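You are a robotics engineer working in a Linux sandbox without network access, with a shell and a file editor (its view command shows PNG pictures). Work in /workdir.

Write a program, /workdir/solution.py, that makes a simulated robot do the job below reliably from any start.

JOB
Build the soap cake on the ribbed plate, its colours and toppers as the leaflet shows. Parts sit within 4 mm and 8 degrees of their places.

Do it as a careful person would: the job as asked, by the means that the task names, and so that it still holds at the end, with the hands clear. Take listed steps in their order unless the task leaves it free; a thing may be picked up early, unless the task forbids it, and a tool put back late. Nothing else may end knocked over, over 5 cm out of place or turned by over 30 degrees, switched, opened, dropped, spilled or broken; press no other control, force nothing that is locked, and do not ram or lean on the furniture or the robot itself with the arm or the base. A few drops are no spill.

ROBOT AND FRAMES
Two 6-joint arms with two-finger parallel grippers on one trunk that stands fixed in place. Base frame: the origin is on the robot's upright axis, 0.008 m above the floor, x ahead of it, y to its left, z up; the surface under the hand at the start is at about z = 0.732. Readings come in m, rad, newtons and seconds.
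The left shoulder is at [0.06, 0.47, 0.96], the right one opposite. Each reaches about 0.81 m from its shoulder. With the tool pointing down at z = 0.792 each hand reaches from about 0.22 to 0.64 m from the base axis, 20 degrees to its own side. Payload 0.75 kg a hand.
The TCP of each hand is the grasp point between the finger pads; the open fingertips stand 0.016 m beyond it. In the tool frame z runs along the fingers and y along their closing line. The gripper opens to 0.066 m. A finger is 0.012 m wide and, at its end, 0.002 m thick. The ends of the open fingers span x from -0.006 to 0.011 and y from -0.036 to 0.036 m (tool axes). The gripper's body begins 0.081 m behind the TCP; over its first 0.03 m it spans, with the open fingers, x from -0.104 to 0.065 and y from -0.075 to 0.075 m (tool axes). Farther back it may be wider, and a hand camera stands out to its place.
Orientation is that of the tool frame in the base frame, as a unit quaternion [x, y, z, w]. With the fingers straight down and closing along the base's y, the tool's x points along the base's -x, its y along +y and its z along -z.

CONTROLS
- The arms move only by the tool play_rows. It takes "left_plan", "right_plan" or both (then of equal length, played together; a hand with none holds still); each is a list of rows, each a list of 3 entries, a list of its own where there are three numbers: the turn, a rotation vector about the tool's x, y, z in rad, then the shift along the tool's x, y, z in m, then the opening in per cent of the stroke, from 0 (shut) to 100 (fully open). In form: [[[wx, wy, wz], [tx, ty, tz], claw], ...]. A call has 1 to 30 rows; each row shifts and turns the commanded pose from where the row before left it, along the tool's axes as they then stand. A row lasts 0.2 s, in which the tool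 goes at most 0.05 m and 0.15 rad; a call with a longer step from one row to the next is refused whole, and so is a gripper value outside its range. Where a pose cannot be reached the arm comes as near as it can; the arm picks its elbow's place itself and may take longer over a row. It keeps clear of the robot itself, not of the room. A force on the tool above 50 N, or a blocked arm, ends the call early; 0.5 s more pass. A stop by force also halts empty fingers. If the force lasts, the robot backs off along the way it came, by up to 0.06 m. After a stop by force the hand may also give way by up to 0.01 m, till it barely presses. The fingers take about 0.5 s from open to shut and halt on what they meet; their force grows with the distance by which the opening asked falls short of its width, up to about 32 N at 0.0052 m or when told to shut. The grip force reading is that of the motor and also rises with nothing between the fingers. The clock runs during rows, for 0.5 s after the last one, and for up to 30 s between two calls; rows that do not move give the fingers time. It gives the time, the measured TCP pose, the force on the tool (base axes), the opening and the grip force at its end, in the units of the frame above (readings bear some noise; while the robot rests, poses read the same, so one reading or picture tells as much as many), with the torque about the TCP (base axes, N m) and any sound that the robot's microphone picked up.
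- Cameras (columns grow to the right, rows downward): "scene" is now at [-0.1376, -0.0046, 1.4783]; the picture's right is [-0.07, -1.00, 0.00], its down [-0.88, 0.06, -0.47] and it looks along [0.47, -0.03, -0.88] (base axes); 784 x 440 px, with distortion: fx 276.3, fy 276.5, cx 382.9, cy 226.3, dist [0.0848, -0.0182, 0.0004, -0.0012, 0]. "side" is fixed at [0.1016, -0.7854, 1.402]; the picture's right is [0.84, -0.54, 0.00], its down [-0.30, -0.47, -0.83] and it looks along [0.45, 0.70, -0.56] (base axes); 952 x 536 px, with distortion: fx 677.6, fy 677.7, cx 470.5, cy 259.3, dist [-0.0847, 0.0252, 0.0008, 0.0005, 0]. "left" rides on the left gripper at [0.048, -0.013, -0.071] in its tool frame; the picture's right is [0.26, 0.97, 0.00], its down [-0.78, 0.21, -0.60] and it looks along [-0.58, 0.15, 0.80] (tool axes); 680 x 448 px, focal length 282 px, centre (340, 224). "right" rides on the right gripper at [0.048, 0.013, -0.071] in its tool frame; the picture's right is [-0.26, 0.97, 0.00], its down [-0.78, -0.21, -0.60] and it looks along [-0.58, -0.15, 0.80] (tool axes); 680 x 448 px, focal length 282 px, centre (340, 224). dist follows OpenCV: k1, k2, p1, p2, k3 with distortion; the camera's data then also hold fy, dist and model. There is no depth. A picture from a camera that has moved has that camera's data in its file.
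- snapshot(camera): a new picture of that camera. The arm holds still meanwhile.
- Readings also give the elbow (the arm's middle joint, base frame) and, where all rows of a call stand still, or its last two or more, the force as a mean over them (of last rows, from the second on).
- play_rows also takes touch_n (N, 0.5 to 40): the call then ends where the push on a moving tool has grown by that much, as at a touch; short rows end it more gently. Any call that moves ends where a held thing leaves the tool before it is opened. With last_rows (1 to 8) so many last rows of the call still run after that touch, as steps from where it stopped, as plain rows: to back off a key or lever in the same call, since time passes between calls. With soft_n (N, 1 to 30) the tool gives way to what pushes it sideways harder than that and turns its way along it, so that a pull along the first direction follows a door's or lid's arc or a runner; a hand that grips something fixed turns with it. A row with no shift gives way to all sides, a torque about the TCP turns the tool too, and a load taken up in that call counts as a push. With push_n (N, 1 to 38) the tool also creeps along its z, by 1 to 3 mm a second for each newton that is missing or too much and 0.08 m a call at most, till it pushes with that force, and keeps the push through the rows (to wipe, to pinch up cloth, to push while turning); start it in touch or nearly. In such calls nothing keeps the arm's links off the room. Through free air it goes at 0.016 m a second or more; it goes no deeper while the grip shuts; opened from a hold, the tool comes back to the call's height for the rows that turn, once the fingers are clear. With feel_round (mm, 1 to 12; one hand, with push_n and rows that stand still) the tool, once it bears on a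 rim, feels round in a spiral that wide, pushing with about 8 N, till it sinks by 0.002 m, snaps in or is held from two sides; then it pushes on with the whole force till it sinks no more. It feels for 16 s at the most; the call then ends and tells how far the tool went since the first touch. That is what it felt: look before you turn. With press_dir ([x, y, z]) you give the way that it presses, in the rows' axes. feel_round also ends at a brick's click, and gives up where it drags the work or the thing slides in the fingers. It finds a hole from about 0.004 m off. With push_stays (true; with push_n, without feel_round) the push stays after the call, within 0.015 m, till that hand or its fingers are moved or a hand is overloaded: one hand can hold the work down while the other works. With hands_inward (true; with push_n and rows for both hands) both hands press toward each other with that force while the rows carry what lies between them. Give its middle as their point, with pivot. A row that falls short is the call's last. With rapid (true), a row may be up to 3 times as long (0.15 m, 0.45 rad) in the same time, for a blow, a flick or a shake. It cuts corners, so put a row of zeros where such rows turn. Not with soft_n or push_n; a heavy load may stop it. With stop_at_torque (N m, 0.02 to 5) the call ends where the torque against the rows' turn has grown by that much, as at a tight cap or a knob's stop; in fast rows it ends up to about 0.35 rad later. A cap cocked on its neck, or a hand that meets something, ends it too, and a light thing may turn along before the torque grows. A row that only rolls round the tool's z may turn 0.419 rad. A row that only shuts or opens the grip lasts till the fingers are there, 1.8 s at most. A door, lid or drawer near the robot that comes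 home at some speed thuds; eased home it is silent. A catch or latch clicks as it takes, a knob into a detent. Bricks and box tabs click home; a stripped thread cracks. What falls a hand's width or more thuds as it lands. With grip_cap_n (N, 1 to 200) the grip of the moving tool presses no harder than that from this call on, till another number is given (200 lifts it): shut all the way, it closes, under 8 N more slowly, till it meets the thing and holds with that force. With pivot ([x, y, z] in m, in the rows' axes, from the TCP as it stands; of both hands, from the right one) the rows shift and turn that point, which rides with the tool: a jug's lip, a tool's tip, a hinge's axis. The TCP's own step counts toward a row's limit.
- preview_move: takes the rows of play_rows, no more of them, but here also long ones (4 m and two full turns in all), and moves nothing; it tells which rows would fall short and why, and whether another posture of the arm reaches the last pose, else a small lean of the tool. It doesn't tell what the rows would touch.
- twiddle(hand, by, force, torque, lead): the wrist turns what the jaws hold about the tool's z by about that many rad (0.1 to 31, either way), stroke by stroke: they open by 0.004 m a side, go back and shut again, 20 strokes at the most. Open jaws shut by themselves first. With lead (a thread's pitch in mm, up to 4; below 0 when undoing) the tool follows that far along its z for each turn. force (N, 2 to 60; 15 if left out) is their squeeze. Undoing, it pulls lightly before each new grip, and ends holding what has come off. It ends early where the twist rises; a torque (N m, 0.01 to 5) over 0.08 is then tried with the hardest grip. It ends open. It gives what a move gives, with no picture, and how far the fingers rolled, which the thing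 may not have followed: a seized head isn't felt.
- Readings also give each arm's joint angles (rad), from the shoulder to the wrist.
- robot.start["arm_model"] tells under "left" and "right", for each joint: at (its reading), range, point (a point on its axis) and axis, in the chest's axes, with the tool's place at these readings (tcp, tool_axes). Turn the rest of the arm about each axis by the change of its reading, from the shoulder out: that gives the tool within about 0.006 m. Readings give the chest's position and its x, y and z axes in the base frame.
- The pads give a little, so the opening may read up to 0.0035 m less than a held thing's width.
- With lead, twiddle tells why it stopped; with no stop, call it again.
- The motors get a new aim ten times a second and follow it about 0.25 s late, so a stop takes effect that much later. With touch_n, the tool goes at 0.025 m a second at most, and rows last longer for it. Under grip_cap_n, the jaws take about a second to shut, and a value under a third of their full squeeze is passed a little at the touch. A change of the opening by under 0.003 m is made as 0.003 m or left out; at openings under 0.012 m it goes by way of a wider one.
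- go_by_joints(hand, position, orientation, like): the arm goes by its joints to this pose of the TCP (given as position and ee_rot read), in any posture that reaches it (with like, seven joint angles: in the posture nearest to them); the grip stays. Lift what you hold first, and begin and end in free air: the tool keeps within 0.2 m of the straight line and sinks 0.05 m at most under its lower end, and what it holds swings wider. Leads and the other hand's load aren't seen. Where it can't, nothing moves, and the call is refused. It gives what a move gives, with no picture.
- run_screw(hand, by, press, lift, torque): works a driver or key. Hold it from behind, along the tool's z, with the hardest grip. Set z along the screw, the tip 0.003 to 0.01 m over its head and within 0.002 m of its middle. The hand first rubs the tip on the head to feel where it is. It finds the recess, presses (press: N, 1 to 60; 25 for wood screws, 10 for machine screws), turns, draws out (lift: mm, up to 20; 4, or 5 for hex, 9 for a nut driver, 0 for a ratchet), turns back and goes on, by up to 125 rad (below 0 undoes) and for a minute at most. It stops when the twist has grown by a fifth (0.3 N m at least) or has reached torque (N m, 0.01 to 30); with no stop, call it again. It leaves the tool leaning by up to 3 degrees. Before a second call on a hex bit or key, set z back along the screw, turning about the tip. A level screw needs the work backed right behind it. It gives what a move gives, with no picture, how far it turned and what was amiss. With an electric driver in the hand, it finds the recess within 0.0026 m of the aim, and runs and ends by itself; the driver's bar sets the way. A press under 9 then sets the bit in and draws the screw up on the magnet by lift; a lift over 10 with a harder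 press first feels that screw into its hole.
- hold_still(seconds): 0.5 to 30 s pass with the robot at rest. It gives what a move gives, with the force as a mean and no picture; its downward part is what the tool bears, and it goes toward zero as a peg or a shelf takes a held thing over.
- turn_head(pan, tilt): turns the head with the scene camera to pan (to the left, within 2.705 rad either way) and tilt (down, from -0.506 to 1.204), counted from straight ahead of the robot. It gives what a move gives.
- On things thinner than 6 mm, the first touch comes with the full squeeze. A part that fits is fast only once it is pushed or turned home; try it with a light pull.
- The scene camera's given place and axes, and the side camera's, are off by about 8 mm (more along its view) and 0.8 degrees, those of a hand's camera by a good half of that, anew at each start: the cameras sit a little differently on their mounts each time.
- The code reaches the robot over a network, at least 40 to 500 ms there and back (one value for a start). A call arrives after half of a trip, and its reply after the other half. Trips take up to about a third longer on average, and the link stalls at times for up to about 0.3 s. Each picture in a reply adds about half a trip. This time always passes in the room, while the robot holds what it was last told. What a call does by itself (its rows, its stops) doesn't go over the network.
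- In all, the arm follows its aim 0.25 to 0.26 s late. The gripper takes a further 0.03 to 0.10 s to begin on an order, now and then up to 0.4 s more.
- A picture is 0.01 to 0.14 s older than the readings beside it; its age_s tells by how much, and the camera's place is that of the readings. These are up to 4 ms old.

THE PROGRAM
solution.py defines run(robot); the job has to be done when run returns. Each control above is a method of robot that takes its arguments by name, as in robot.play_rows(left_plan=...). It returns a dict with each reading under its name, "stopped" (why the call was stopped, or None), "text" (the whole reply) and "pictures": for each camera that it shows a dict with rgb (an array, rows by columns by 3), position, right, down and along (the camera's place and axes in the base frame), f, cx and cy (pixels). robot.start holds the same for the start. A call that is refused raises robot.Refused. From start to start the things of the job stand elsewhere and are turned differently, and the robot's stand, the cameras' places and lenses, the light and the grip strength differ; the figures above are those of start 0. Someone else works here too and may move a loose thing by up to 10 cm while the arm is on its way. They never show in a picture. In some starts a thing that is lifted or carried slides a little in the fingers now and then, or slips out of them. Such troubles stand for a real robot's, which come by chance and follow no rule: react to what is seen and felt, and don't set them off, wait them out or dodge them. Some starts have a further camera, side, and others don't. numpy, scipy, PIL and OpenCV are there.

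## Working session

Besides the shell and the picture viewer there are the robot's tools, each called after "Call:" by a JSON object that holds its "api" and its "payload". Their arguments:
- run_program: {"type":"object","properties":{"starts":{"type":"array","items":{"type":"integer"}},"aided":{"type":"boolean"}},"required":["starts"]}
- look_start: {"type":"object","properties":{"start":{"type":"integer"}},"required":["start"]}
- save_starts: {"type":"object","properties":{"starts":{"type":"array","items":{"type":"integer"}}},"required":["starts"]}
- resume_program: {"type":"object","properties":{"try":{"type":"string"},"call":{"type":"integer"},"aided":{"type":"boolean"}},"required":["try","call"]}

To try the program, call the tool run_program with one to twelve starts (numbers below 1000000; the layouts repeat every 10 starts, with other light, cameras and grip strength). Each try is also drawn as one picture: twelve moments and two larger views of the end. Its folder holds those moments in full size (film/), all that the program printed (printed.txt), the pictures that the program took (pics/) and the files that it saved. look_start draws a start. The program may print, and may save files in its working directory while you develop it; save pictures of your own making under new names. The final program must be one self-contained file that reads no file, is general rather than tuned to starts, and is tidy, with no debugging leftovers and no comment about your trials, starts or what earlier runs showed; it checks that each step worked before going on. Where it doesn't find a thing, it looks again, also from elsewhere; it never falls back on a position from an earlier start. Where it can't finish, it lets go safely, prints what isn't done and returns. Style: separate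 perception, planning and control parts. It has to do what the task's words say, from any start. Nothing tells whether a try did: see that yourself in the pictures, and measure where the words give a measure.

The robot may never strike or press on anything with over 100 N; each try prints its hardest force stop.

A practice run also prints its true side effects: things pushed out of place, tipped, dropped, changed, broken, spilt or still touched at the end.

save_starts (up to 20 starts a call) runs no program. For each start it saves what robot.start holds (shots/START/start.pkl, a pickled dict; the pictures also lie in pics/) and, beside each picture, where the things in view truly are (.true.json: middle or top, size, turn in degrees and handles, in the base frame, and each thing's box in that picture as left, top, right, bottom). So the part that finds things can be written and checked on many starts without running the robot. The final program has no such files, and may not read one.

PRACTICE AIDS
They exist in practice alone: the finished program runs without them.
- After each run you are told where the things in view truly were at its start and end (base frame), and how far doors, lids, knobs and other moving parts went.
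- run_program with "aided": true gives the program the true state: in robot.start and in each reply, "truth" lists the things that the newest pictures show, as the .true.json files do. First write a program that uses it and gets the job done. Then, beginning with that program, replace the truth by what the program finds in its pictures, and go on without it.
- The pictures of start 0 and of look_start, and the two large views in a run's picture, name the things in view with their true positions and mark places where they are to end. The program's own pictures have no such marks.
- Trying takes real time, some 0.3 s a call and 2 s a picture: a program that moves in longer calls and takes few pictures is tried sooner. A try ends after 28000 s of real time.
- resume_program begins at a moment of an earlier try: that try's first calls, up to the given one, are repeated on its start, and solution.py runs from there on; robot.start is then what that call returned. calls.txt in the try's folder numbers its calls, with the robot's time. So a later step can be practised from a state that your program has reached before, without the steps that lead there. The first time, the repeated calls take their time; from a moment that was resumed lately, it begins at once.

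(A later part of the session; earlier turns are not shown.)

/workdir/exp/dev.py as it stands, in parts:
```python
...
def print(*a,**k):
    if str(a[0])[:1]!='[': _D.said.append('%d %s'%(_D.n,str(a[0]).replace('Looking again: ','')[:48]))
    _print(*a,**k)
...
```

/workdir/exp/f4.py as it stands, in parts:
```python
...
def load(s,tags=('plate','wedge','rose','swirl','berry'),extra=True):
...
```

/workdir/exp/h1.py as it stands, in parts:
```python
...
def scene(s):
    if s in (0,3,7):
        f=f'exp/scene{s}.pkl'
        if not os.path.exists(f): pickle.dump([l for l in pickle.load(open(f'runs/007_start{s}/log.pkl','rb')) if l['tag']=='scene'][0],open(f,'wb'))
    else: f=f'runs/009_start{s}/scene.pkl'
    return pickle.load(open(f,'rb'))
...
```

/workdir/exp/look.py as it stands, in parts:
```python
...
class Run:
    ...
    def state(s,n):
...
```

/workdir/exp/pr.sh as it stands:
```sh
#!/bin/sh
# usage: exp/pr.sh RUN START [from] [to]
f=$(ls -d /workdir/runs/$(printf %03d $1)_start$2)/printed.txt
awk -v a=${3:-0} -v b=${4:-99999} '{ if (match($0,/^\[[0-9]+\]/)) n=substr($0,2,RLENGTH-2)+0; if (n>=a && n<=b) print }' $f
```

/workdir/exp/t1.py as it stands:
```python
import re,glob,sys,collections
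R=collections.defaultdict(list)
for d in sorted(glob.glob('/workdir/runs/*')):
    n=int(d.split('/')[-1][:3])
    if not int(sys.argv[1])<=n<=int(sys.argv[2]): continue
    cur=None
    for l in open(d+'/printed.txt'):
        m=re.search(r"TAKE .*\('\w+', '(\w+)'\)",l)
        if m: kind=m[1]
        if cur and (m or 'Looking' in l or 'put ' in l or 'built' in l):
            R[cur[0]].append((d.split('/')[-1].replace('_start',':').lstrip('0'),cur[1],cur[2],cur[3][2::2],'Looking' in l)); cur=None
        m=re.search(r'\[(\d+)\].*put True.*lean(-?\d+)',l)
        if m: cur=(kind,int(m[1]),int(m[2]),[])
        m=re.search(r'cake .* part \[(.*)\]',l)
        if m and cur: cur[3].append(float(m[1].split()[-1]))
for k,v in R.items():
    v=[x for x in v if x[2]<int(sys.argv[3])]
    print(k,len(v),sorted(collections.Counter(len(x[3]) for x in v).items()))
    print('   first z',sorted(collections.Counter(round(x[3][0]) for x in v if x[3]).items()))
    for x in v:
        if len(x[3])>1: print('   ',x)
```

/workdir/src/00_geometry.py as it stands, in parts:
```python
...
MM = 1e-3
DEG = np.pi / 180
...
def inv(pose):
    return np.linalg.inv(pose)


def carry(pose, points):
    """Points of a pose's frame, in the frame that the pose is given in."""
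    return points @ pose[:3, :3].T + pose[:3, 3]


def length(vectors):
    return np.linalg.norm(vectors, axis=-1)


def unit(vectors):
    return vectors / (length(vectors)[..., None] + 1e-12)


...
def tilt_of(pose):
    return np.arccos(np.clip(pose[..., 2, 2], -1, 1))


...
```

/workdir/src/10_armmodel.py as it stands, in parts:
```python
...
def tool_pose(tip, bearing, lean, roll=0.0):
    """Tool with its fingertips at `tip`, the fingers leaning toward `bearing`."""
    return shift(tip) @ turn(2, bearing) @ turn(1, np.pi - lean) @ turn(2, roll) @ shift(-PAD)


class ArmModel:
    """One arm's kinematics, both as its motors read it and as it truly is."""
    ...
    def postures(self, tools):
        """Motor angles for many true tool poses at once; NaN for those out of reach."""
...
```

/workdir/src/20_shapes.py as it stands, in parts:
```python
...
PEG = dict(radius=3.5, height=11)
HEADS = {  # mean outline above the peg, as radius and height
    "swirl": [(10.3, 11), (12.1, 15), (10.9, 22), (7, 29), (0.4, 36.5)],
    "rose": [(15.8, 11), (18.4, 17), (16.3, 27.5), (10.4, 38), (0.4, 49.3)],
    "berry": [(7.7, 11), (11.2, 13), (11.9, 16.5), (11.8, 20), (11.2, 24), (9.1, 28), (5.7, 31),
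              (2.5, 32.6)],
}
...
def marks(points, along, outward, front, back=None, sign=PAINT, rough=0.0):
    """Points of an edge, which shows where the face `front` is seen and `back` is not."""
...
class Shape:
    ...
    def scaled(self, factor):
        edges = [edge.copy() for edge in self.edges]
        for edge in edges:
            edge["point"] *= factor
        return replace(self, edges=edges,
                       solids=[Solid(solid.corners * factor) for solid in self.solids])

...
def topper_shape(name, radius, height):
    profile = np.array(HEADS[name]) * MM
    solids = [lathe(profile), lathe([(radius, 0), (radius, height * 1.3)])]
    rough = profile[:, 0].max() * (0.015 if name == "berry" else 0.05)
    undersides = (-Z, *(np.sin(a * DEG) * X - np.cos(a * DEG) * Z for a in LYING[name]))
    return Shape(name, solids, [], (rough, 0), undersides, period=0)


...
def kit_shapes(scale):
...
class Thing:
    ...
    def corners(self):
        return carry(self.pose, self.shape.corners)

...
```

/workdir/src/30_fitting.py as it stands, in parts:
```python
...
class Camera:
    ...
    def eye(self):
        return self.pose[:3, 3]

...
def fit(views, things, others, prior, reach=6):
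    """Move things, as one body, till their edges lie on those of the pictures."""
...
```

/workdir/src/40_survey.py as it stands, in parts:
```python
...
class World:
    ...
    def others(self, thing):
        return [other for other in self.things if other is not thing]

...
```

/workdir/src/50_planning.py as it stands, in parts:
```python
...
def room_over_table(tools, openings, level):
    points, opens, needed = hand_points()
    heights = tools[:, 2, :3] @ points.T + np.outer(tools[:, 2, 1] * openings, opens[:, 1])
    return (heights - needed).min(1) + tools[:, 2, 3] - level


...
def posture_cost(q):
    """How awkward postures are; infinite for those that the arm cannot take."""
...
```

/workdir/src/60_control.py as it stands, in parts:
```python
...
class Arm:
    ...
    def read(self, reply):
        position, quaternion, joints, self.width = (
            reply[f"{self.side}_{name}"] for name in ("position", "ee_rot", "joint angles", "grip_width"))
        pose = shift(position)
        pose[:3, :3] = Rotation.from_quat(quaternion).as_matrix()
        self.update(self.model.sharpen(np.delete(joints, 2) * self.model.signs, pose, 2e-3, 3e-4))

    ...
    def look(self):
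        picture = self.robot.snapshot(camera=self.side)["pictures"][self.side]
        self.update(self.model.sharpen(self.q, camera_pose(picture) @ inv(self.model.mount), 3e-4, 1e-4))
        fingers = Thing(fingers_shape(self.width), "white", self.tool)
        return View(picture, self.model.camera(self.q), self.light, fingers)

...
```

View /workdir/view/a.png

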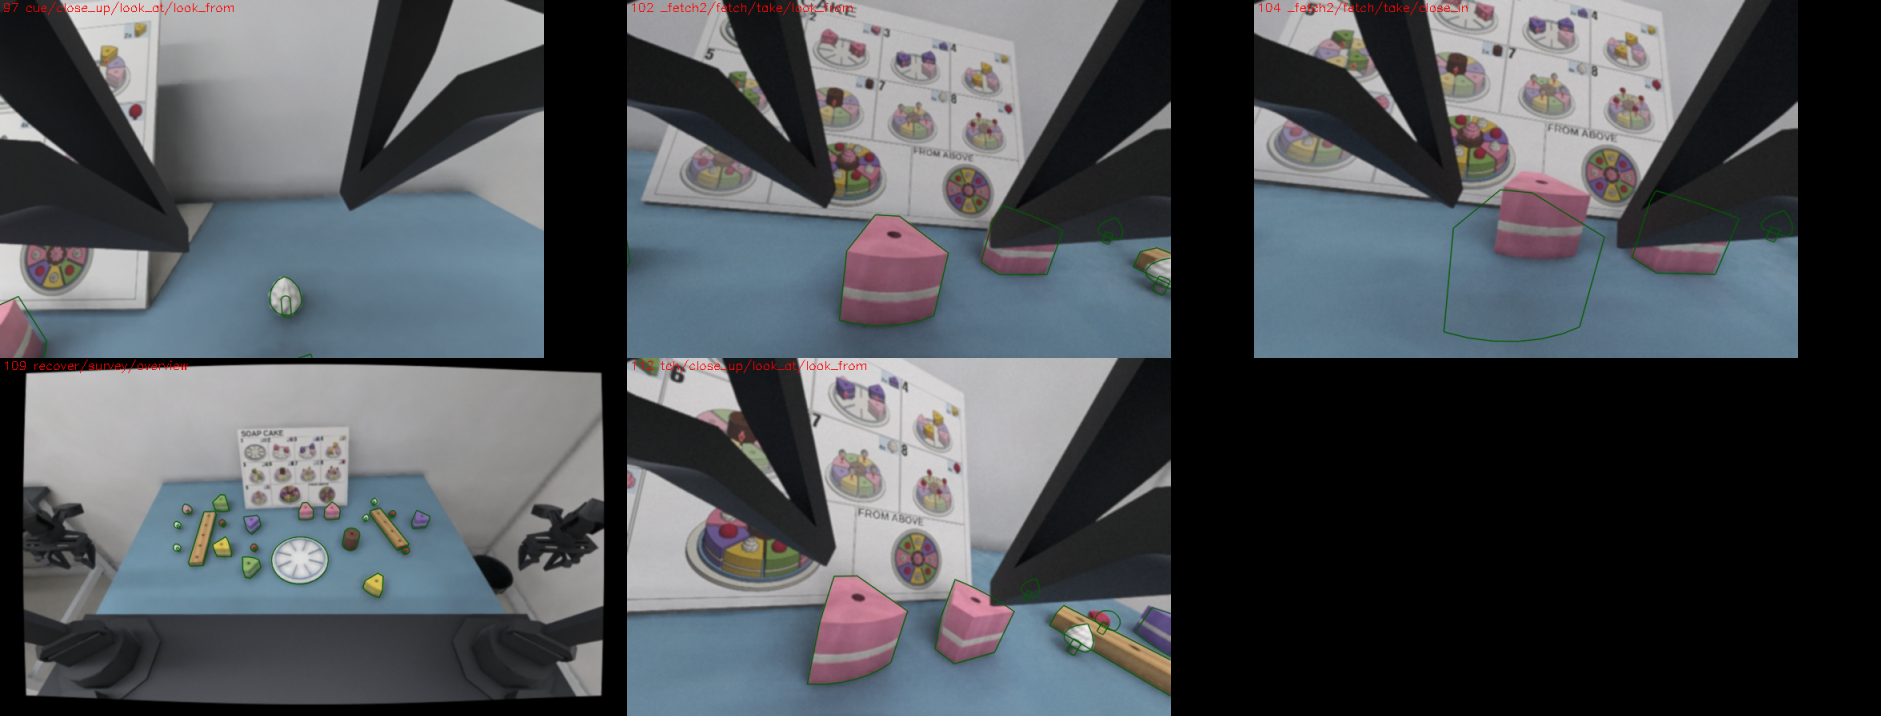

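```bash
cd /workdir; sed -n 1,95p src/10_armmodel.py; grep -n "def tool_pose" -A8 src/*.py; head -12 exp/h4.py
```

```text
# =============================================================================
# Models: the arms
# =============================================================================

UPPER_ARM = np.array([0.05971, 0, 0.29991])
FOREARM = 0.29993
HAND = 0.19995
STROKE = 0.066
JOINT_MIN = np.array([-2.2, -1.0, 0.36, -2.95, 0.09, -2.98])
JOINT_MAX = np.array([2.2, 1.2205, 2.85, 2.95, 2.12, 2.98])
PAD = np.array([3.5, 0, 15.5]) * MM     # midway between the fingertips, tool frame
CAMERA_AXES = [[-0.256, 0.96668, -0.00043], [-0.77485, -0.20547, -0.59782],
               [-0.57799, -0.1527, 0.80163]]
CAMERA_PLACE = [0.04895, 0.01272, -0.07177]
LINK_MASSES = [(1, 0.79, UPPER_ARM * 0.7), (2, 0.73, 0.19 * X), (4, 0.115, 0.047 * X),
               (5, 0.62, np.array([0.105, 0, 0.015]))]

# What calibration finds for an arm, and how large each error is expected to be.
OFFSET, SAG, MOUNT, BASE = (slice(i, i + 6) for i in range(0, 24, 6))
TIPS = slice(24, 27)
ERROR_SPREAD = np.r_[0.02, 0.02, 0.02, 0.05, 0.05, 0.05,
                     1e-6, 0.002, 0.004, 0.01, 0.01, 0.1,
                     [0.008] * 3, [0.005] * 3, [0.007] * 3, [0.005] * 3, [0.001] * 3]


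def finger_solids(width):
    """Blade and root of both fingers, in the tool frame."""
    blade = np.array([*product((-1.5, 8.5), (0, 1.8), [15.5]),
                      *product((-23.4, 20.6), (6.2, 28), [-45])]) * MM
    root = np.array([*product((-16, 17), (8, 28), [-25]), *product((-28, 28), (8, 40), [-40]),
                     *product((-28, 28), (8, 40), [-70])]) * MM
    return [Solid((part + width / 2 * Y) * [1, side, 1])
            for side in (1, -1) for part in (blade, root)]


def tool_pose(tip, bearing, lean, roll=0.0):
    """Tool with its fingertips at `tip`, the fingers leaning toward `bearing`."""
    return shift(tip) @ turn(2, bearing) @ turn(1, np.pi - lean) @ turn(2, roll) @ shift(-PAD)


class ArmModel:
    """One arm's kinematics, both as its motors read it and as it truly is."""

    def __init__(self, side, start):
        self.side = side
        self.outward = 1 if side == "left" else -1
        self.signs = np.array([-1, 1, 1, -1, 1, -1]) if side == "left" else np.ones(6)
        self.shoulder = np.add(start["arm_model"][side]["point"][1], [0, 0, 0.9604])
        self.mount = shift(CAMERA_PLACE)
        self.mount[:3, :3] = Rotation.from_matrix(np.transpose(CAMERA_AXES)).as_matrix()
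        if side == "left":
            self.mount = np.diag([1, -1, 1, 1]) @ self.mount @ np.diag([-1, 1, 1, 1])
        self.errors = np.zeros(len(ERROR_SPREAD))

    def links(self, q):
        """Frames of the six links, and of the tool."""
        steps = (shift(self.shoulder) @ turn(2, q[0]), turn(1, q[1]),
                 shift(UPPER_ARM) @ turn(1, q[2] - np.pi / 2), shift(FOREARM * X) @ turn(0, q[3]),
                 turn(1, q[4]), turn(0, q[5]), shift(HAND * X) @ turn(1, np.pi / 2))
        frames = [steps[0]]
        for step in steps[1:]:
            frames.append(frames[-1] @ step)
        return np.array(frames)

    @staticmethod
    def _axes(frames):
        return frames[np.arange(6), :3, [2, 1, 1, 0, 1, 0]], frames[:6, :3, 3]

    def nominal(self, q):
        return self.links(q)[-1]

    def jacobian(self, q, point=(0, 0, 0)):
        """Turn and shift, per joint, of a point of the tool frame."""
        frames = self.links(q)
        axes, pivots = self._axes(frames)
        return np.vstack([axes.T, np.cross(axes, carry(frames[-1], np.array(point)) - pivots).T])

    def gravity(self, q):
        """Torque of the arm's own weight on each joint."""
        frames = self.links(q)
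        axes, pivots = self._axes(frames)
        torque = np.zeros(6)
        for link, mass, place in LINK_MASSES:
            lever = carry(frames[link], place) - pivots
            moment = axes[:, 1] * lever[:, 0] - axes[:, 0] * lever[:, 1]
            torque[:link + 1] += 9.81 * mass * moment[:link + 1]
        return torque

    def _flange(self, q, errors, torque=None):
        torque = self.gravity(q) if torque is None else torque
        base = about(self.shoulder, twist(errors[BASE]))
        return base @ self.nominal(q + errors[OFFSET] + errors[SAG] * torque)

    def tool(self, q):
        return self._flange(q, self.errors) @ shift(self.errors[TIPS])
src/10_armmodel.py:36:def tool_pose(tip, bearing, lean, roll=0.0):
src/10_armmodel.py-37-    """Tool with its fingertips at `tip`, the fingers leaning toward `bearing`."""
src/10_armmodel.py-38-    return shift(tip) @ turn(2, bearing) @ turn(1, np.pi - lean) @ turn(2, roll) @ shift(-PAD)
src/10_armmodel.py-39-
src/10_armmodel.py-40-
src/10_armmodel.py-41-class ArmModel:
src/10_armmodel.py-42-    """One arm's kinematics, both as its motors read it and as it truly is."""
src/10_armmodel.py-43-
src/10_armmodel.py-44-    def __init__(self, side, start):
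exec(open('/workdir/exp/h1.py').read().split("\nif __name__")[0])
st=pickle.load(open('shots/0/start.pkl','rb'))
M=[ArmModel(s,st) for s in('left','right')]
col=['yellow','green','pink','purple']*2
STEPS=[[Place(c,'wedge',k) for k in range(8) if col[k]==c] for c in('pink','purple','yellow','green')]+[[Place('brown','core',None)],[Place('white','swirl',k) for k in(0,2,4,6)],[Place('red','berry',k) for k in(1,3,5,7)],[Place('pink','rose',None)]]
def sd(s): return '%s f%s/%d l%d c%.1f tilt%d'%(s.side[0],s.grasp.family[0],s.grasp.skew,s.grasp.lean,s.cost,180-tilt_of(s.tool)/DEG)
if __name__=='__main__':
 for s in map(int,sys.argv[1:]):
    w,v,T,ok=survey(s); d=shift(np.r_[T[0]['centre'][:2],T[0]['foot_top_z'][0]]-w.plate.pose[:3,3])
    for t in w.things: t.pose=d@t.pose
    w.level=w.plate.pose[2,3]; n=0; t0=time.time()
    for step in STEPS:
```

```bash
cd /workdir; sed -n 112,154p src/10_armmodel.py; cat > exp/t5.py <<'E'
exec(open('/workdir/exp/look.py').read().split("\nif __name__")[0])
st=pickle.load(open('shots/0/start.pkl','rb')); M=[ArmModel(s,st) for s in('left','right')]; m=M[0]; print(m.shoulder)
r=np.arange(.6,.85,.001); b=-.6
for level in(.732,.745):
 for h in(.012,.022,.035,.045):
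  for roll in(0,90):
    out=[]
    for lean in(30,40,45,50,55,60,65,70):
        T=tool_pose(m.shoulder*[1,1,0]+r[:,None]*[np.cos(b),np.sin(b),0]+(level+h)*Z,b,lean*DEG,roll*DEG); c=posture_cost(m.postures(T))
        out.append('%d:%d(%d)'%(lean,r[np.isfinite(c)].max(initial=0)*1e3,room_over_table(T[:1],np.array([.066]),level)[0]*1e3))
    print(level,h,roll,*out)
import json
for s in range(10):
    T=json.load(open(glob.glob(f'shots/{s}/pics/*scene.true.json')[0])); T=T if isinstance(T,list) else T['things']
    print(s,sorted(((round(min(length((np.array(t['centre'])-k.shoulder)[:2]) for k in M)*1e3),t['name'].split()[-1]) for t in T if 'soap' in t['name']),reverse=True)[:4])
E
python3 exp/t5.py
```

```text
            above = np.arccos((upper ** 2 + reach ** 2 - FOREARM ** 2) / (2 * upper * reach))
            below = np.arccos((FOREARM ** 2 + reach ** 2 - upper ** 2) / (2 * FOREARM * reach))
        waist = heading(wrist)
        shoulder = slope - above - np.arctan2(UPPER_ARM[0], UPPER_ARM[2])
        elbow = slope + below - shoulder
        m = turn(1, np.pi / 2 - shoulder - elbow) @ turn(2, -waist) @ tools @ turn(1, -np.pi / 2)
        q = np.stack([waist, shoulder, elbow, np.arctan2(m[..., 1, 0], -m[..., 2, 0]),
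                      np.arccos(m[..., 0, 0].clip(-1, 1)), np.arctan2(m[..., 0, 1], m[..., 0, 2])], -1)
        usual_torque = np.array([0, 7, 3.5, 0, 0.3, 0])
        return q - self.errors[OFFSET] - self.errors[SAG] * usual_torque

    def solve(self, tool, near, point=PAD):
        """Motor angles close to `near` that put `point` of the tool exactly in place.

        The orientation gives way where the arm is stretched or the wrist is straight.
        """
        q = np.array(near, float)
        weight = np.r_[[0.05] * 3, [1] * 3]
        free = np.ones(6)
        for _ in range(12):
            now = self.tool(q)
            miss = np.r_[now[:3, :3] @ untwist(inv(now) @ tool)[:3],
                         carry(tool, point) - carry(now, point)] * weight
            rates = self.jacobian(q, point) * weight[:, None] * free
            step = np.linalg.solve(rates.T @ rates + 2e-6 * np.eye(6),
                                   rates.T @ miss + 2e-6 * (near - q) * free)
            q += step / max(1, np.abs(step).max() / 0.2)
            free *= (q >= JOINT_MIN) & (q <= JOINT_MAX)
            q = np.clip(q, JOINT_MIN, JOINT_MAX)
            if np.abs(step).max() < 1e-4:
                break
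        return q

    def sharpen(self, q, pose, turn_noise, place_noise):
        """Blend coarse joint readings with a finer reading of the tool's pose."""
        now = self.nominal(q)
        weight = 1 / np.r_[[turn_noise] * 3, [place_noise] * 3]
        miss = np.r_[now[:3, :3] @ untwist(inv(now) @ pose)[:3], pose[:3, 3] - now[:3, 3]]
        rates = self.jacobian(q) * weight[:, None]
        return q + np.linalg.solve(rates.T @ rates + np.eye(6) / 0.0015 ** 2,
                                   rates.T @ (miss * weight))


[0.06 0.47 0.96]
0.732 0.012 0 30:697(9) 40:722(8) 45:731(7) 50:738(5) 55:743(-3) 60:0(-12) 65:0(-20) 70:0(-28)
0.732 0.012 90 30:699(-5) 40:724(-10) 45:733(-13) 50:739(-15) 55:0(-20) 60:0(-27) 65:0(-34) 70:0(-41)
0.732 0.022 0 30:699(19) 40:725(18) 45:735(17) 50:743(15) 55:748(6) 60:0(-2) 65:0(-10) 70:0(-18)
0.732 0.022 90 30:702(4) 40:727(0) 45:736(-3) 50:744(-5) 55:749(-10) 60:0(-17) 65:0(-24) 70:0(-31)
0.732 0.035 0 30:702(32) 40:728(31) 45:739(30) 50:748(28) 55:754(19) 60:0(10) 65:0(2) 70:0(-5)
0.732 0.035 90 30:704(17) 40:731(12) 45:741(9) 50:749(7) 55:754(2) 60:0(-4) 65:0(-11) 70:0(-18)
0.732 0.045 0 30:703(42) 40:731(41) 45:742(40) 50:751(38) 55:758(29) 60:0(20) 65:0(12) 70:0(4)
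0.732 0.045 90 30:706(27) 40:733(22) 45:744(19) 50:752(17) 55:758(12) 60:0(5) 65:0(-1) 70:0(-8)
0.745 0.012 0 30:700(9) 40:726(8) 45:736(7) 50:744(5) 55:749(-3) 60:0(-12) 65:0(-20) 70:0(-28)
0.745 0.012 90 30:703(-5) 40:728(-10) 45:738(-13) 50:745(-15) 55:750(-20) 60:0(-27) 65:0(-34) 70:0(-41)
0.745 0.022 0 30:702(19) 40:728(18) 45:739(17) 50:748(15) 55:754(6) 60:0(-2) 65:0(-10) 70:0(-18)
0.745 0.022 90 30:704(4) 40:731(0) 45:741(-3) 50:749(-5) 55:754(-10) 60:0(-17) 65:0(-24) 70:0(-31)
0.745 0.035 0 30:704(32) 40:731(31) 45:743(30) 50:752(28) 55:759(19) 60:0(10) 65:0(2) 70:0(-5)
0.745 0.035 90 30:707(17) 40:734(12) 45:744(9) 50:753(7) 55:760(2) 60:0(-4) 65:0(-11) 70:0(-18)
0.745 0.045 0 30:705(42) 40:733(41) 45:745(40) 50:755(38) 55:762(29) 60:767(20) 65:0(12) 70:0(4)
0.745 0.045 90 30:708(27) 40:736(22) 45:747(19) 50:756(17) 55:763(12) 60:767(5) 65:0(-1) 70:0(-8)
0 [(695, 'berry'), (637, 'wedge'), (558, 'berry'), (552, 'wedge')]
1 [(710, 'berry'), (700, 'swirl'), (591, 'wedge'), (587, 'swirl')]
2 [(727, 'swirl'), (677, 'swirl'), (666, 'berry'), (592, 'wedge')]
3 [(676, 'swirl'), (653, 'wedge'), (609, 'swirl'), (608, 'berry')]
4 [(692, 'wedge'), (677, 'wedge'), (676, 'swirl'), (631, 'berry')]
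5 [(713, 'swirl'), (706, 'swirl'), (601, 'wedge'), (584, 'swirl')]
6 [(689, 'berry'), (675, 'berry'), (657, 'wedge'), (627, 'wedge')]
7 [(712, 'wedge'), (708, 'wedge'), (698, 'swirl'), (672, 'wedge')]
8 [(660, 'wedge'), (612, 'swirl'), (596, 'berry'), (581, 'wedge')]
9 [(736, 'wedge'), (691, 'swirl'), (679, 'swirl'), (655, 'swirl')]
```

```bash
cd /workdir; for d in runs/01[1-8]_*; do echo "$(basename $d): $(awk '/TAKE/{t=$0} /Looking again: the (wedge|core|swirl|berry|rose|cake) is (no longer|not) where/{match(t,/^\[[0-9]+\]/); n=substr(t,1,RLENGTH); match(t,/\) \[.*\]/); printf "%s %s%s; ", $4, n, substr(t,RSTART+1,RLENGTH-1)}' $d/printed.txt | cut -c1-150)"; done | grep -v ': $'
```

```text
012_start10: wedge [86] [ 0.453 -0.211  0.754]; 
012_start12: swirl [530] [ 0.452 -0.235  0.759]; swirl [698] [ 0.437 -0.166  0.759]; 
012_start17: berry [548] [ 0.654 -0.385  0.747]; 
014_start21: cake [631] [0.429 0.416 0.763]; cake [631] [0.429 0.416 0.763]; rose [744] [0.409 0.157 0.758]; 
014_start24: wedge [164] [ 0.322 -0.021  0.758]; cake [913] [ 0.441 -0.261  0.756]; cake [913] [ 0.441 -0.261  0.756]; 
014_start25: swirl [435] [0.721 0.207 0.758]; swirl [491] [0.723 0.206 0.758]; swirl [501] [0.722 0.207 0.758]; cake [645] [0.707 0.325 0.764]; 
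014_start26: wedge [135] [ 0.329 -0.287  0.768]; cake [908] [0.525 0.01  0.756]; 
016_start0: rose [1895] [0.373 0.122 0.748]; 
016_start3: wedge [233] [ 0.226 -0.174  0.765]; wedge [1103] [ 0.546 -0.1    0.78 ]; wedge [1212] [ 0.54  -0.105  0.787]; 
016_start5: core [362] [ 0.713 -0.352  0.772]; 
016_start8: wedge [163] [ 0.626 -0.435  0.764]; 
017_start8: core [387] [ 0.581 -0.112  0.772]; 
017_start9: rose [1421] [0.409 0.185 0.761]; rose [1441] [0.57  0.162 0.77 ]; 
018_start0: rose [1699] [0.396 0.109 0.748]; rose [1719] [ 0.345 -0.022  0.756]; rose [1733] [ 0.309 -0.118  0.756]; rose [1748] [ 0.268 -0.224  0.756]; rose [178
018_start7: wedge [97] [0.609 0.021 0.756]; 
018_start8: swirl [1078] [0.577 0.038 0.811]; swirl [1091] [ 0.635 -0.063  0.755]; swirl [1116] [0.578 0.039 0.811]; 
018_start9: swirl [526] [ 0.493 -0.256  0.758]; 
```

```bash
cd /workdir; python3 exp/t1.py 18 18 200 | grep -A40 ^swirl; exp/pr.sh 18 9 905 1065 | grep -v -E "JUDGE wedge" | cut -c1-130 | head -60
```

```text
swirl 35 [(0, 1), (1, 8), (2, 2), (3, 3), (4, 2), (5, 19)]
   first z [(-1, 1), (0, 1), (3, 2), (4, 2), (6, 2), (10, 1), (11, 2), (12, 16), (13, 4), (14, 1), (15, 1), (16, 1)]
    ('18:0', 618, 80, [12.3, 11.8, 11.0, 7.3], False)
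    ('18:0', 718, 80, [12.0, 12.0, 12.1, 12.1, 12.0], True)
    ('18:0', 796, 80, [11.7, 12.1, 12.1, 11.7, 12.4], True)
    ('18:0', 879, 70, [11.2, 10.1, 10.4, 10.4, 9.8], True)
    ('18:0', 930, 80, [12.2, 11.2, 10.5, 10.6, 12.2], True)
    ('18:0', 1013, 80, [11.4, 0.9], False)
    ('18:0', 1098, 80, [11.7, 11.5, 11.9, 12.1, 10.5], True)
    ('18:0', 1177, 80, [12.6, 12.5, 12.7, 12.3, 11.7], True)
    ('18:0', 1300, 80, [14.2, 13.9, 1.1], False)
    ('18:8', 557, 80, [11.8, 11.7, 6.6], False)
    ('18:8', 710, 80, [12.2, 12.2, 11.4, 11.4, 11.7], True)
    ('18:8', 833, 80, [11.7, 11.9, 11.3, 10.8, 10.9], True)
    ('18:8', 992, 70, [10.3, -0.4], False)
    ('18:9', 780, 70, [11.9, 10.2, 9.7, 8.3], False)
    ('18:9', 926, 80, [12.5, 12.2, 11.9, 11.7, 10.4], True)
    ('18:9', 1013, 80, [12.4, 12.1, 11.6, 11.9, 11.8], True)
    ('18:9', 1100, 80, [12.0, 11.9, 11.3, 11.2, 11.7], True)
    ('18:9', 1186, 70, [15.0, 15.4, 15.4, 15.4, 10.7], True)
    ('18:9', 1268, 80, [13.2, 11.1, 12.0, 12.7, 11.8], True)
    ('18:9', 1350, 80, [12.7, 12.1, 12.9, 11.5, 11.3], True)
    ('18:9', 1430, 80, [12.4, 12.5, 11.1, 10.6, 10.6], True)
    ('18:9', 1512, 70, [12.3, 12.2, 11.9, 11.6, 11.8], True)
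    ('18:9', 1561, 70, [12.1, 13.2, 13.2, 13.0, 12.8], True)
    ('18:9', 1646, 80, [13.0, 12.6, 11.9, 10.6, 11.9], True)
    ('18:9', 1735, 80, [12.0, 12.0, 11.9, 11.7, 11.5], True)
    ('18:9', 1834, 80, [15.8, 10.4, 17.2], True)
berry 6 [(1, 4), (5, 2)]
   first z [(3, 3), (4, 1), (11, 2)]
    ('18:0', 1477, 70, [11.1, 11.3, 11.3, 11.3, 11.2], True)
    ('18:0', 1531, 70, [11.4, 11.0, 11.2, 11.1, 11.1], True)
[910]   plan left famfull skew0 lean80 cost13.0 q[-1.13  1.05  0.93 -0.35  0.63 -2.42]
[913]     align [-1.4 -1.3  0.6] 1
[916]     align [ 0.6 -0.   0.8] 2
[922]     align [-0.6 -0.1  0.6] 5
[924]   grip 21.8
[926]     inhand True [-0.1  1.5  0.2  0.7 -0.3  0.3] sup 0.91 48
[926]   put True left famfull skew0 lean80 cost12.7 q[-0.52  1.15  0.8  -1.21  1.06  1.8 ]
[929]     inhand True [ 0.   2.7 -0.3  0.1 -0.2 -0.2] sup 0.80 41
[929]     cake [-0.4  0.  -0.2  0.5  0.1 -0.1] sup 0.99 95 part [23.2 -5.4  0.   4.9 11.  64.2]
[930]     align [-1.1 -0.7 -1.6] 1
[931]     align [-0.7 -0.7  0.4] 1
[932]     inhand True [ 0.1  0.8 -0.5 -0.   0.1  0.1] sup 0.90 45
[932]     cake [ 0.4  0.   0.3 -0.3  0.4  0.2] sup 0.84 127 part [20.1 -5.2  0.   0.3 -1.  17.6]
[934]     align [ 0.2 -0.4  0.2] 2
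[937]     inhand True [-0.   0.6 -0.3  0.1  0.1  0.3] sup 0.77 37
[937]     cake [ 0.1  0.  -0.3 -0.4  0.2 -0.1] sup 0.92 61 part [19.  -5.1  0.   1.7 -2.5 12.5]
[940]     align [-0.8  0.6  0.3] 2
[941]     inhand True [ 0.1  1.6 -0.4 -0.   0.   0.2] sup 0.82 42
[941]     cake [-0.2 -0.  -0.5 -0.7  0.7  0.3] sup 0.85 123 part [21.4 -4.8  0.   0.4 -0.  17.6]
[946]     align [-0.3  0.4 -0.6] 5
[949]     inhand True [ 0.  -0.3 -0.4  0.2  0.1  0.3] sup 0.67 31
[949]     cake [ 0.2 -0.1 -0.3  0.1 -0.9 -0.3] sup 0.91 30 part [18.  -4.8  0.   4.2 -1.7 12.2]
[954]     align [ 0.4 -0.2 -0.4] 4
[955]     inhand True [ 0.   0.5 -0.1 -0.   0.   0.2] sup 0.82 41
[955]     cake [-0.2  0.1  0.2  0.   0.2  0.3] sup 0.91 103 part [20.1 -5.4  0.   1.  -1.3 16.7]
[958]     align [ 0.6 -0.1  1. ] 3
[961]     inhand True [-0.  -0.4 -0.1  0.3  0.1  0.2] sup 0.69 29
[961]     cake [ 0.1 -0.2 -1.  -0.5 -1.  -0.3] sup 0.89 31 part [18.  -4.4  0.   4.8  2.2 11.9]
[963]     align [ 0.9  0.3 -1.1] 1
[964]     inhand True [-0.   0.2  0.2 -0.  -0.   0.2] sup 0.66 23
[964]     cake [-0.   0.2  1.   0.1  0.3  0.3] sup 0.86 82 part [19.5 -5.9  0.   1.3 -1.9 16.3]
[966]     align [-0.8  0.2  0.3] 2
[969]     inhand True [-0.  -0.2 -0.3  0.5  0.1  0.4] sup 0.77 34
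[969]     cake [ 0.1 -0.1 -1.  -0.4 -0.8 -0.3] sup 0.86 30 part [18.4 -4.3  0.   2.6  0.1 11.7]
[971]     align [ 0.3 -0.1  1.6] 1
[972]     inhand True [-0.  -0.6  0.1  2.1  0.   0.5] sup 0.72 31
[972]     cake [-0.1  0.1  0.9  0.   0.8  0.2] sup 0.91 104 part [18.8 -5.4  0.   0.9 -2.3 16.8]
[973]     align [ 0.  -0.1  0.7] 1
[976]     inhand True [ 0.  -0.  -0.1  0.   0.   0.1] sup 0.75 18
[976]     cake [ 0.5 -0.1  0.9 -0.6  2.5 -0.5] sup 0.88 29 part [18.3 -5.6  0.   1.6 -2.7 10.4]
Looking again: the white swirl in slot 0 does not go in.
[984] survey [ 0.469 -0.009  0.745] {'berry': 4, 'rack of 5': 1, 'rose': 1, 'rack of 4': 1}
[984]   put False left famfull skew0 lean90 cost27.8 q[-0.65  0.68  1.66  0.02  1.27  0.14]
[987]     inhand True [-0.   1.   0.1 -1.6 -0.2 -1.2] sup 0.84 42
[988]     align [-0.5  0.6  1.9] 1
[989]     align [-0.4  0.2 -0.4] 1
[995] SETDOWN s118>111
[995] TAKE the white swirl in slot 0 ('white', 'swirl') [0.342 0.26  0.758] tilt 114
[995]   plan left famfull skew0 lean80 cost15.3 q[-0.65  0.76  1.55  0.02  1.41  0.19]
[1000]   plan left famfull skew0 lean80 cost15.3 q[-0.67  0.74  1.59  0.06  1.37  0.13]
[1004]     align [-0.2 -0.4 -1.4] 1
[1006]     align [-0.1 -0.5  1.4] 1
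[1009]     align [-0.1 -0.2  0.6] 2
[1011]   grip 22.0
[1013]     inhand True [-0.   1.9  0.1  0.4 -0.3 -0.6] sup 1.00 53
[1013]   put True left famfull skew0 lean80 cost15.3 q[-0.52  1.13  0.83 -1.21  1.05  1.81]
[1016]     inhand True [-0.   1.1  0.5  0.5 -0.3 -0.7] sup 0.87 45
[1016]     cake [-0.3  0.  -0.3  0.7  0.6  0.8] sup 0.84 74 part [20.9 -6.   0.   1.4 11.1 67.6]
[1017]     align [-0.  -0.3 -0.7] 1
[1018]     align [ 0.4 -0.4  0. ] 1
```

```bash
cd /workdir; python3 exp/look.py 18:9 c 932-961; cp view/a.png view/b1.png; python3 exp/look.py 18:0 c 1482-1500 722-742; cp view/a.png view/b2.png; python3 -c "
import cv2,numpy as np
a,b=cv2.imread('view/b1.png'),cv2.imread('view/b2.png'); cv2.imwrite('view/a.png',np.vstack([a[:280],b[:560]]))"; exp/pr.sh 18 0 1477 1500 | grep -v -E "JUDGE wedge" | cut -c1-130; cat exp/tr.py
```

```text
[1477]     inhand True [ 0.   0.2  0.3  0.3 -0.3 -0.6] sup 0.88 49
[1477]   put True left famfull skew0 lean70 cost7.0 q[-1.11  0.93  1.32  1.53  0.7  -2.04]
[1480]     inhand True [ 0.  -0.3  0.1  0.  -0.1 -0. ] sup 0.88 49
[1480]     cake [ 0.1 -0.2  0.2  0.2 -0.5 -0.2] sup 0.92 112 part [ 5.5 -9.2  0.  10.   3.6 62.1]
[1481]     align [0.3 0.1 0.5] 1
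[1482]     align [ 0.6 -0.   0.9] 1
[1483]     inhand True [ 0.   1.2 -0.2  0.  -0.1 -0.1] sup 0.82 47
[1483]     cake [-0.3 -0.1 -0.2  0.1 -0.6  0.3] sup 0.87 117 part [ 5.5 -9.9  0.   0.1 -1.2 17. ]
[1486]     align [ 0.2  0.6 -1.2] 3
[1489]     inhand True [-0.  -1.2  0.1  0.1  0.  -0.2] sup 0.82 47
[1489]     cake [ 0.  -0.  -0.1  0.1 -0.3  0.1] sup 0.78 105 part [ 4.2 -7.1 -0.  -1.7  0.5 11.1]
[1491]     align [-0.8 -0.5 -0.5] 1
[1492]     inhand True [ 0.1 -2.4  0.2  0.8 -0.2 -1. ] sup 0.84 47
[1492]     cake [ 0.1  0.  -0.   0.1  0.2  0.1] sup 0.83 110 part [ 3.4 -6.6 -0.   0.9  0.3 15.3]
[1494]     align [0.3 0.3 0.3] 2
[1497]     inhand True [ 0.1  2.3 -0.5 -0.4  0.2  0.5] sup 0.86 49
[1497]     cake [ 0.   0.   0.   0.2 -0.1 -0.2] sup 0.79 102 part [ 6.3 -9.9  0.  -1.2 -1.3 11.3]
[1499]     align [ 0.1 -1.1  0.2] 1
[1500]     inhand True [-0.  -1.8  0.4  0.3 -0.  -0.5] sup 0.81 47
[1500]     cake [-0.   0.   0.  -0.2  0.1  0. ] sup 0.85 113 part [ 4.  -7.1 -0.  -0.7 -0.6 16. ]
import pickle,sys,glob,numpy as np
r,s=sys.argv[1].split(':'); log,_=pickle.load(open(f'/workdir/runs/{int(r):03d}_start{s}/log.pkl','rb')); lo,hi=map(int,sys.argv[3].split('-')); seen=[]
for n,l in enumerate(log):
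    for t in (l[2].get('truth') or [] if isinstance(l[2],dict) else []):
        k=np.r_[t['centre'],t.get('tilt',0)/2000]
        if sys.argv[2] in t['name'] and not any(abs(k-x).max()<.0025 for x in seen):
            seen.append(k)
            if lo<=n<=hi: print(n,l[0][:4],l[2].get('clock'),t['centre'],t.get('tilt'),t.get('yaw'))
```

View /workdir/view/a.png

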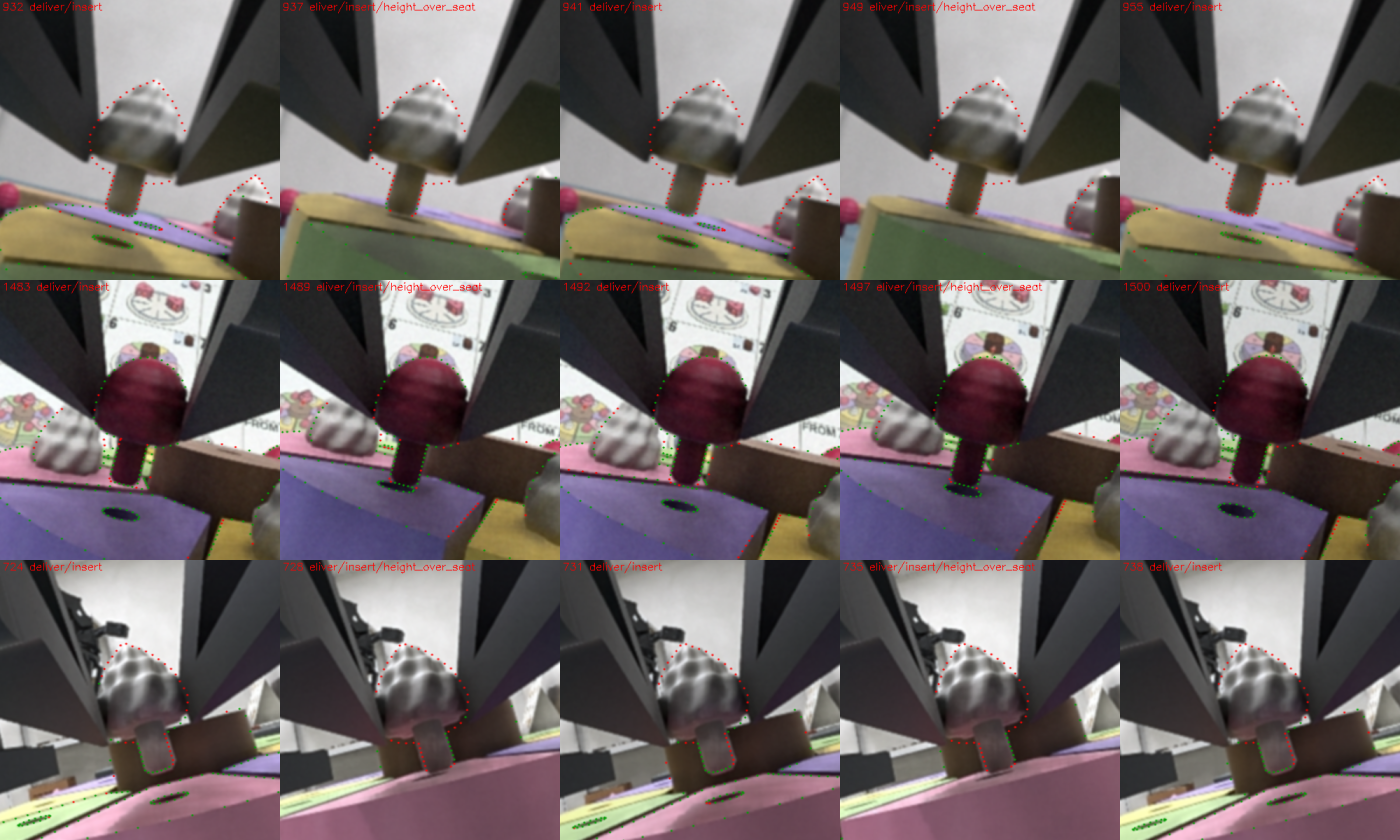

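```bash
cd /workdir; cat > exp/t6.py <<'E'
exec(open('/workdir/exp/look.py').read().split("\nif __name__")[0])
first=True; rows=[]
for name in sys.argv[1:]:
    R=Run(name); k=0
    for n,m in R.marks.items():
        H=[t for t in m['things'] if t[0] in HEADS and t[3]=='held']
        if not H or m['tool'] is None: continue
        if m['where'].endswith('lift'): k=0; h=inv(m['tool'])@H[0][2]; lean=np.arctan2(-h[0,2],-h[2,2])/DEG
        if not m['where'].endswith('insert'): continue
        k+=1
        if k>1: continue
        T=R.log[n][2].get('truth') or []; sh=kit_shapes(m['scale']); P=H[0][2]; c=carry(P,sh[H[0][0]].centre)
        W=min((t for t in m['things'] if t[0] in('wedge','core') and t[3]=='cake'),key=lambda t:length((t[2]-P)[:2,3]))
        tt=min(T,key=lambda t:length(c-t['centre'])); tw=min((t for t in T if 'wedge' in t['name']),key=lambda t:length(W[2][:3,3]+.02*Z-t['centre']))
        if first: print(tt,tw); first=False
        if W[0]=='core' or length(c-tt['centre'])>.02: continue
        cw=carry(W[2],(sh['wedge'].corners.min(0)+sh['wedge'].corners.max(0))/2)
        e=(np.subtract(tt['centre'],tw['centre'])-(c-cw))*1e3; a=unit((c-m['pose'][:3,3])*[1,1,0])
        rows.append((H[0][0],round(lean,-1),name,e@a,e@np.cross(Z,a),e[2],tilt_of(P)/DEG,tt.get('tilt',0),m['scale']))
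for key in sorted({r[:3] for r in rows}):
    A=np.array([r[3:] for r in rows if r[:3]==key]); print(*key,len(A),A.mean(0).round(2),A[:,:3].std(0).round(1))
E
python3 exp/t6.py 16:0 16:3 16:5 16:8 17:8 17:9 18:0 18:8 18:9
```

```text
{'name': 'soap swirl', 'centre': [0.51, -0.118, 0.805], 'size': [0.023, 0.023, 0.035], 'yaw': -48.0, 'tilt': 1, 'foot_top_z': [0.787, 0.823]} {'name': 'pink soap wedge', 'centre': [0.51, -0.116, 0.761], 'size': [0.05, 0.054, 0.043], 'yaw': -90.0, 'tilt': 0, 'foot_top_z': [0.739, 0.782]}
berry -50.0 16:0 1 [ 0.48 -0.26 -0.87  0.15  2.    0.95] [0. 0. 0.]
berry 30.0 16:0 1 [ 0.37  0.56 -0.55  0.14  1.    0.95] [0. 0. 0.]
berry 30.0 16:3 2 [ 0.25  0.04 -0.97  0.69  0.5   1.  ] [0.5 0.3 0.2]
berry 30.0 16:5 3 [ 0.06 -0.36  0.5   0.37  0.33  1.03] [0.3 0.3 0.2]
berry 30.0 16:8 3 [ 0.09 -0.19  0.49  0.63  0.67  0.92] [0.2 0.6 0.3]
berry 30.0 17:9 2 [ 0.48 -0.22 -0.05  1.37  1.5   1.  ] [0.5 0.2 0.5]
berry 40.0 16:0 1 [ 0.45 -0.35  0.7   0.54  1.    0.95] [0. 0. 0.]
berry 40.0 16:3 1 [0.49 0.24 0.24 0.53 1.   1.  ] [0. 0. 0.]
berry 40.0 18:0 1 [0.02 0.69 0.05 0.43 1.   0.95] [0. 0. 0.]
berry 50.0 18:0 1 [ 0.74 -0.66  0.34  0.51  1.    0.95] [0. 0. 0.]
berry 70.0 17:9 1 [ 1.28 -0.2  -0.04 24.52 17.    1.  ] [0. 0. 0.]
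berry 70.0 18:0 2 [ 1.54 -0.16  0.28  9.45  6.    0.95] [0.3 0.2 0. ]
swirl 30.0 16:3 2 [-0.43  0.14  0.43  0.79  1.    1.  ] [0.4 0.7 0.3]
swirl 30.0 16:5 1 [-0.23  0.37  0.58  1.19  0.    1.03] [0. 0. 0.]
swirl 30.0 16:8 2 [-0.11 -0.12  0.47  1.09  1.    0.92] [0.4 0.1 0. ]
swirl 30.0 17:8 1 [-0.52  0.28  0.52  0.27  0.    0.92] [0. 0. 0.]
swirl 30.0 17:9 1 [-0.21 -0.67  0.37  4.3   1.    1.  ] [0. 0. 0.]
swirl 30.0 18:0 2 [-0.19 -0.33 -0.03  0.71  1.    0.95] [0.1 0.1 0.2]
swirl 30.0 18:9 3 [-1.22  0.19  0.38  6.65  6.67  0.99] [0.8 0.2 0.5]
swirl 40.0 16:0 3 [-0.06 -0.08 -0.24  0.85  1.    0.95] [0.2 0.3 0.1]
swirl 40.0 16:3 2 [ 0.57  0.06 -0.18  0.48  0.5   1.  ] [0.9 0.3 0.1]
swirl 40.0 16:5 2 [-0.4   0.91  0.43  0.73  1.5   1.03] [1.4 0.4 0.5]
swirl 40.0 16:8 1 [ 1.02 -0.37 -0.39  1.62  4.    0.92] [0. 0. 0.]
swirl 40.0 17:8 2 [ 0.43 -0.72  0.28  1.42  1.    0.92] [0.6 0.1 0. ]
swirl 40.0 17:9 1 [-0.49  0.03  0.33  0.96  1.    1.  ] [0. 0. 0.]
swirl 50.0 16:0 1 [ 0.26 -0.6  -0.15  1.07  4.    0.95] [0. 0. 0.]
swirl 50.0 16:5 1 [-0.33  0.05  0.9   2.41  2.    1.03] [0. 0. 0.]
swirl 50.0 16:8 1 [-0.24 -0.74  0.68  1.27  2.    0.92] [0. 0. 0.]
swirl 50.0 17:8 3 [ 1.15 -0.29  2.82  0.54 15.33  0.92] [1.4 0.2 3.5]
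swirl 70.0 17:8 1 [ 3.78 -0.03 -0.3  26.63 18.    0.92] [0. 0. 0.]
swirl 70.0 18:0 2 [ 2.64 -0.5   0.19 16.14 12.5   0.95] [0.9 0.3 0.1]
swirl 70.0 18:8 2 [ 4.92  0.37  1.31 10.64  2.    0.92] [0.3 0.3 1.1]
swirl 70.0 18:9 4 [ 4.26 -0.02  1.4  15.32  8.25  0.99] [1.6 0.6 1.7]
swirl 80.0 17:8 5 [ 3.75 -0.11 -0.84 33.95 27.6   0.92] [1.  0.4 0.7]
swirl 80.0 17:9 7 [ 3.05 -0.19 -0.83 34.66 27.14  1.  ] [1.4 0.9 1.1]
swirl 80.0 18:0 7 [ 3.62 -0.13 -0.12 21.39 11.71  0.95] [1.  0.5 0.4]
swirl 80.0 18:8 4 [ 3.34  0.37  0.48 23.46 15.75  0.92] [0.9 0.5 0.3]
swirl 80.0 18:9 9 [ 3.85 -0.02  0.75 21.41 11.    0.99] [0.6 0.4 1.6]
```

```bash
cd /workdir; cat > exp/t7.py <<'E'
exec(open('/workdir/exp/look.py').read().split("\nif __name__")[0])
D=[]
for name in sys.argv[1:]:
    R=Run(name); k=0; seq=[]
    for n,m in R.marks.items():
        H=[t for t in m['things'] if t[0] in HEADS and t[3]=='held']
        if not H or m['tool'] is None: continue
        if m['where'].endswith('lift'): k=0; h=inv(m['tool'])@H[0][2]; lean=np.arctan2(-h[0,2],-h[2,2])/DEG; seq=[]
        seq.append(n)
        if not m['where'].endswith('insert'): continue
        k+=1
        if k>1: continue
        T=R.log[n][2].get('truth') or []; sh=kit_shapes(m['scale']); P=H[0][2]; c=carry(P,sh[H[0][0]].centre)
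        W=min((t for t in m['things'] if t[0] in('wedge','core') and t[3]=='cake'),key=lambda t:length((t[2]-P)[:2,3]))
        tt=min(T,key=lambda t:length(c-t['centre'])); tw=min((t for t in T if 'wedge' in t['name']),key=lambda t:length(W[2][:3,3]+.02*Z-t['centre']))
        if W[0]=='core' or length(c-tt['centre'])>.02: continue
        cw=carry(W[2],(sh['wedge'].corners.min(0)+sh['wedge'].corners.max(0))/2)
        D.append((H[0][0],lean>60,h,[R.state(i) for i in seq],np.subtract(tt['centre'],tw['centre'])+cw,tt.get('tilt',0)))
for r,dz in product((3.5,3.7,3.8,3.9,4.0),(0,)):
    PEG['radius']=r; rows={}
    for kind,high,h,seq,true,tilt in D:
        sh=topper_shape(kind,r*MM,11*MM).scaled(seq[0][1].scale); cl=[]
        for v,w in seq*3:
            tool=v.fingers[0].pose; p=Thing(sh,w.held[0].colour,tool@h,.1); O=w.others(w.held[0]); axes=np.kron(np.eye(2),tool[:3,:3])
            f=fit([v],[p],O,axes@np.diag([1.5*DEG,3*DEG,2*DEG,MM,MM,MM])**2@axes.T,9); h=inv(tool)@p.pose; cl.append(f.closeness)
        e=(true-p.centre)*1e3; a=unit((p.centre-v.eye)*[1,1,0]); rows.setdefault((kind,bool(high)),[]).append((e@a,e[2],tilt_of(p.pose)/DEG-tilt,np.mean(cl)))
    print(r,*[f'{k[0]}{int(k[1])} {np.median(x,0).round(2)}' for k,x in sorted(rows.items())])
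E
python3 exp/t7.py 16:0 16:3 16:5 17:9 18:8 > /tmp/a.txt & python3 exp/t7.py 16:8 17:8 18:0 18:9; wait; cat /tmp/a.txt
```

```text
3.5 berry0 [-0.    0.34 -0.37  0.8 ] berry1 [1.76 0.08 8.4  0.66] swirl0 [-0.08  0.23  0.32  0.7 ] swirl1 [ 5.71 -0.07 17.99  0.66]
3.7 berry0 [-0.07  0.37  0.48  0.9 ] berry1 [1.28 0.28 2.   0.76] swirl0 [0.37 0.35 0.62 0.74] swirl1 [ 3.27 -0.12 10.21  0.72]
3.8 berry0 [-0.19  0.41  0.83  0.92] berry1 [0.82 0.31 1.01 0.81] swirl0 [-0.15  0.37  0.64  0.77] swirl1 [1.91 0.15 5.48 0.74]
3.9 berry0 [-0.36  0.57  1.45  0.92] berry1 [ 0.12  0.33 -1.64  0.81] swirl0 [-0.47  0.48  0.88  0.77] swirl1 [0.99 0.42 0.96 0.76]
4.0 berry0 [-0.48  0.57  1.7   0.88] berry1 [-0.34  0.35 -2.57  0.8 ] swirl0 [-1.01  0.73  1.73  0.79] swirl1 [-0.19  0.46 -2.01  0.78]
3.5 berry0 [ 0.42  0.27 -0.49  0.81] berry1 [ 1.77 -0.55 18.81  0.65] swirl0 [0.11 0.07 0.35 0.68] swirl1 [ 6.01 -0.47 16.48  0.66]
3.7 berry0 [ 0.2   0.26 -0.03  0.88] berry1 [0.28 0.21 1.94 0.72] swirl0 [ 0.47 -0.18  1.36  0.72] swirl1 [ 3.84 -0.4  12.01  0.72]
3.8 berry0 [0.   0.34 0.21 0.88] berry1 [-0.33  0.42 -0.3   0.74] swirl0 [0.32 0.02 1.71 0.76] swirl1 [ 2.58 -0.08  9.5   0.74]
3.9 berry0 [-0.12  0.33  0.56  0.88] berry1 [-0.66  0.52 -7.08  0.73] swirl0 [-0.04  0.23  1.88  0.78] swirl1 [ 1.42 -0.01  5.82  0.76]
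4.0 berry0 [-0.39  0.37  0.82  0.87] berry1 [ -0.75   0.61 -10.43   0.72] swirl0 [-0.88  0.54  2.19  0.79] swirl1 [0.19 0.45 1.8  0.76]
```

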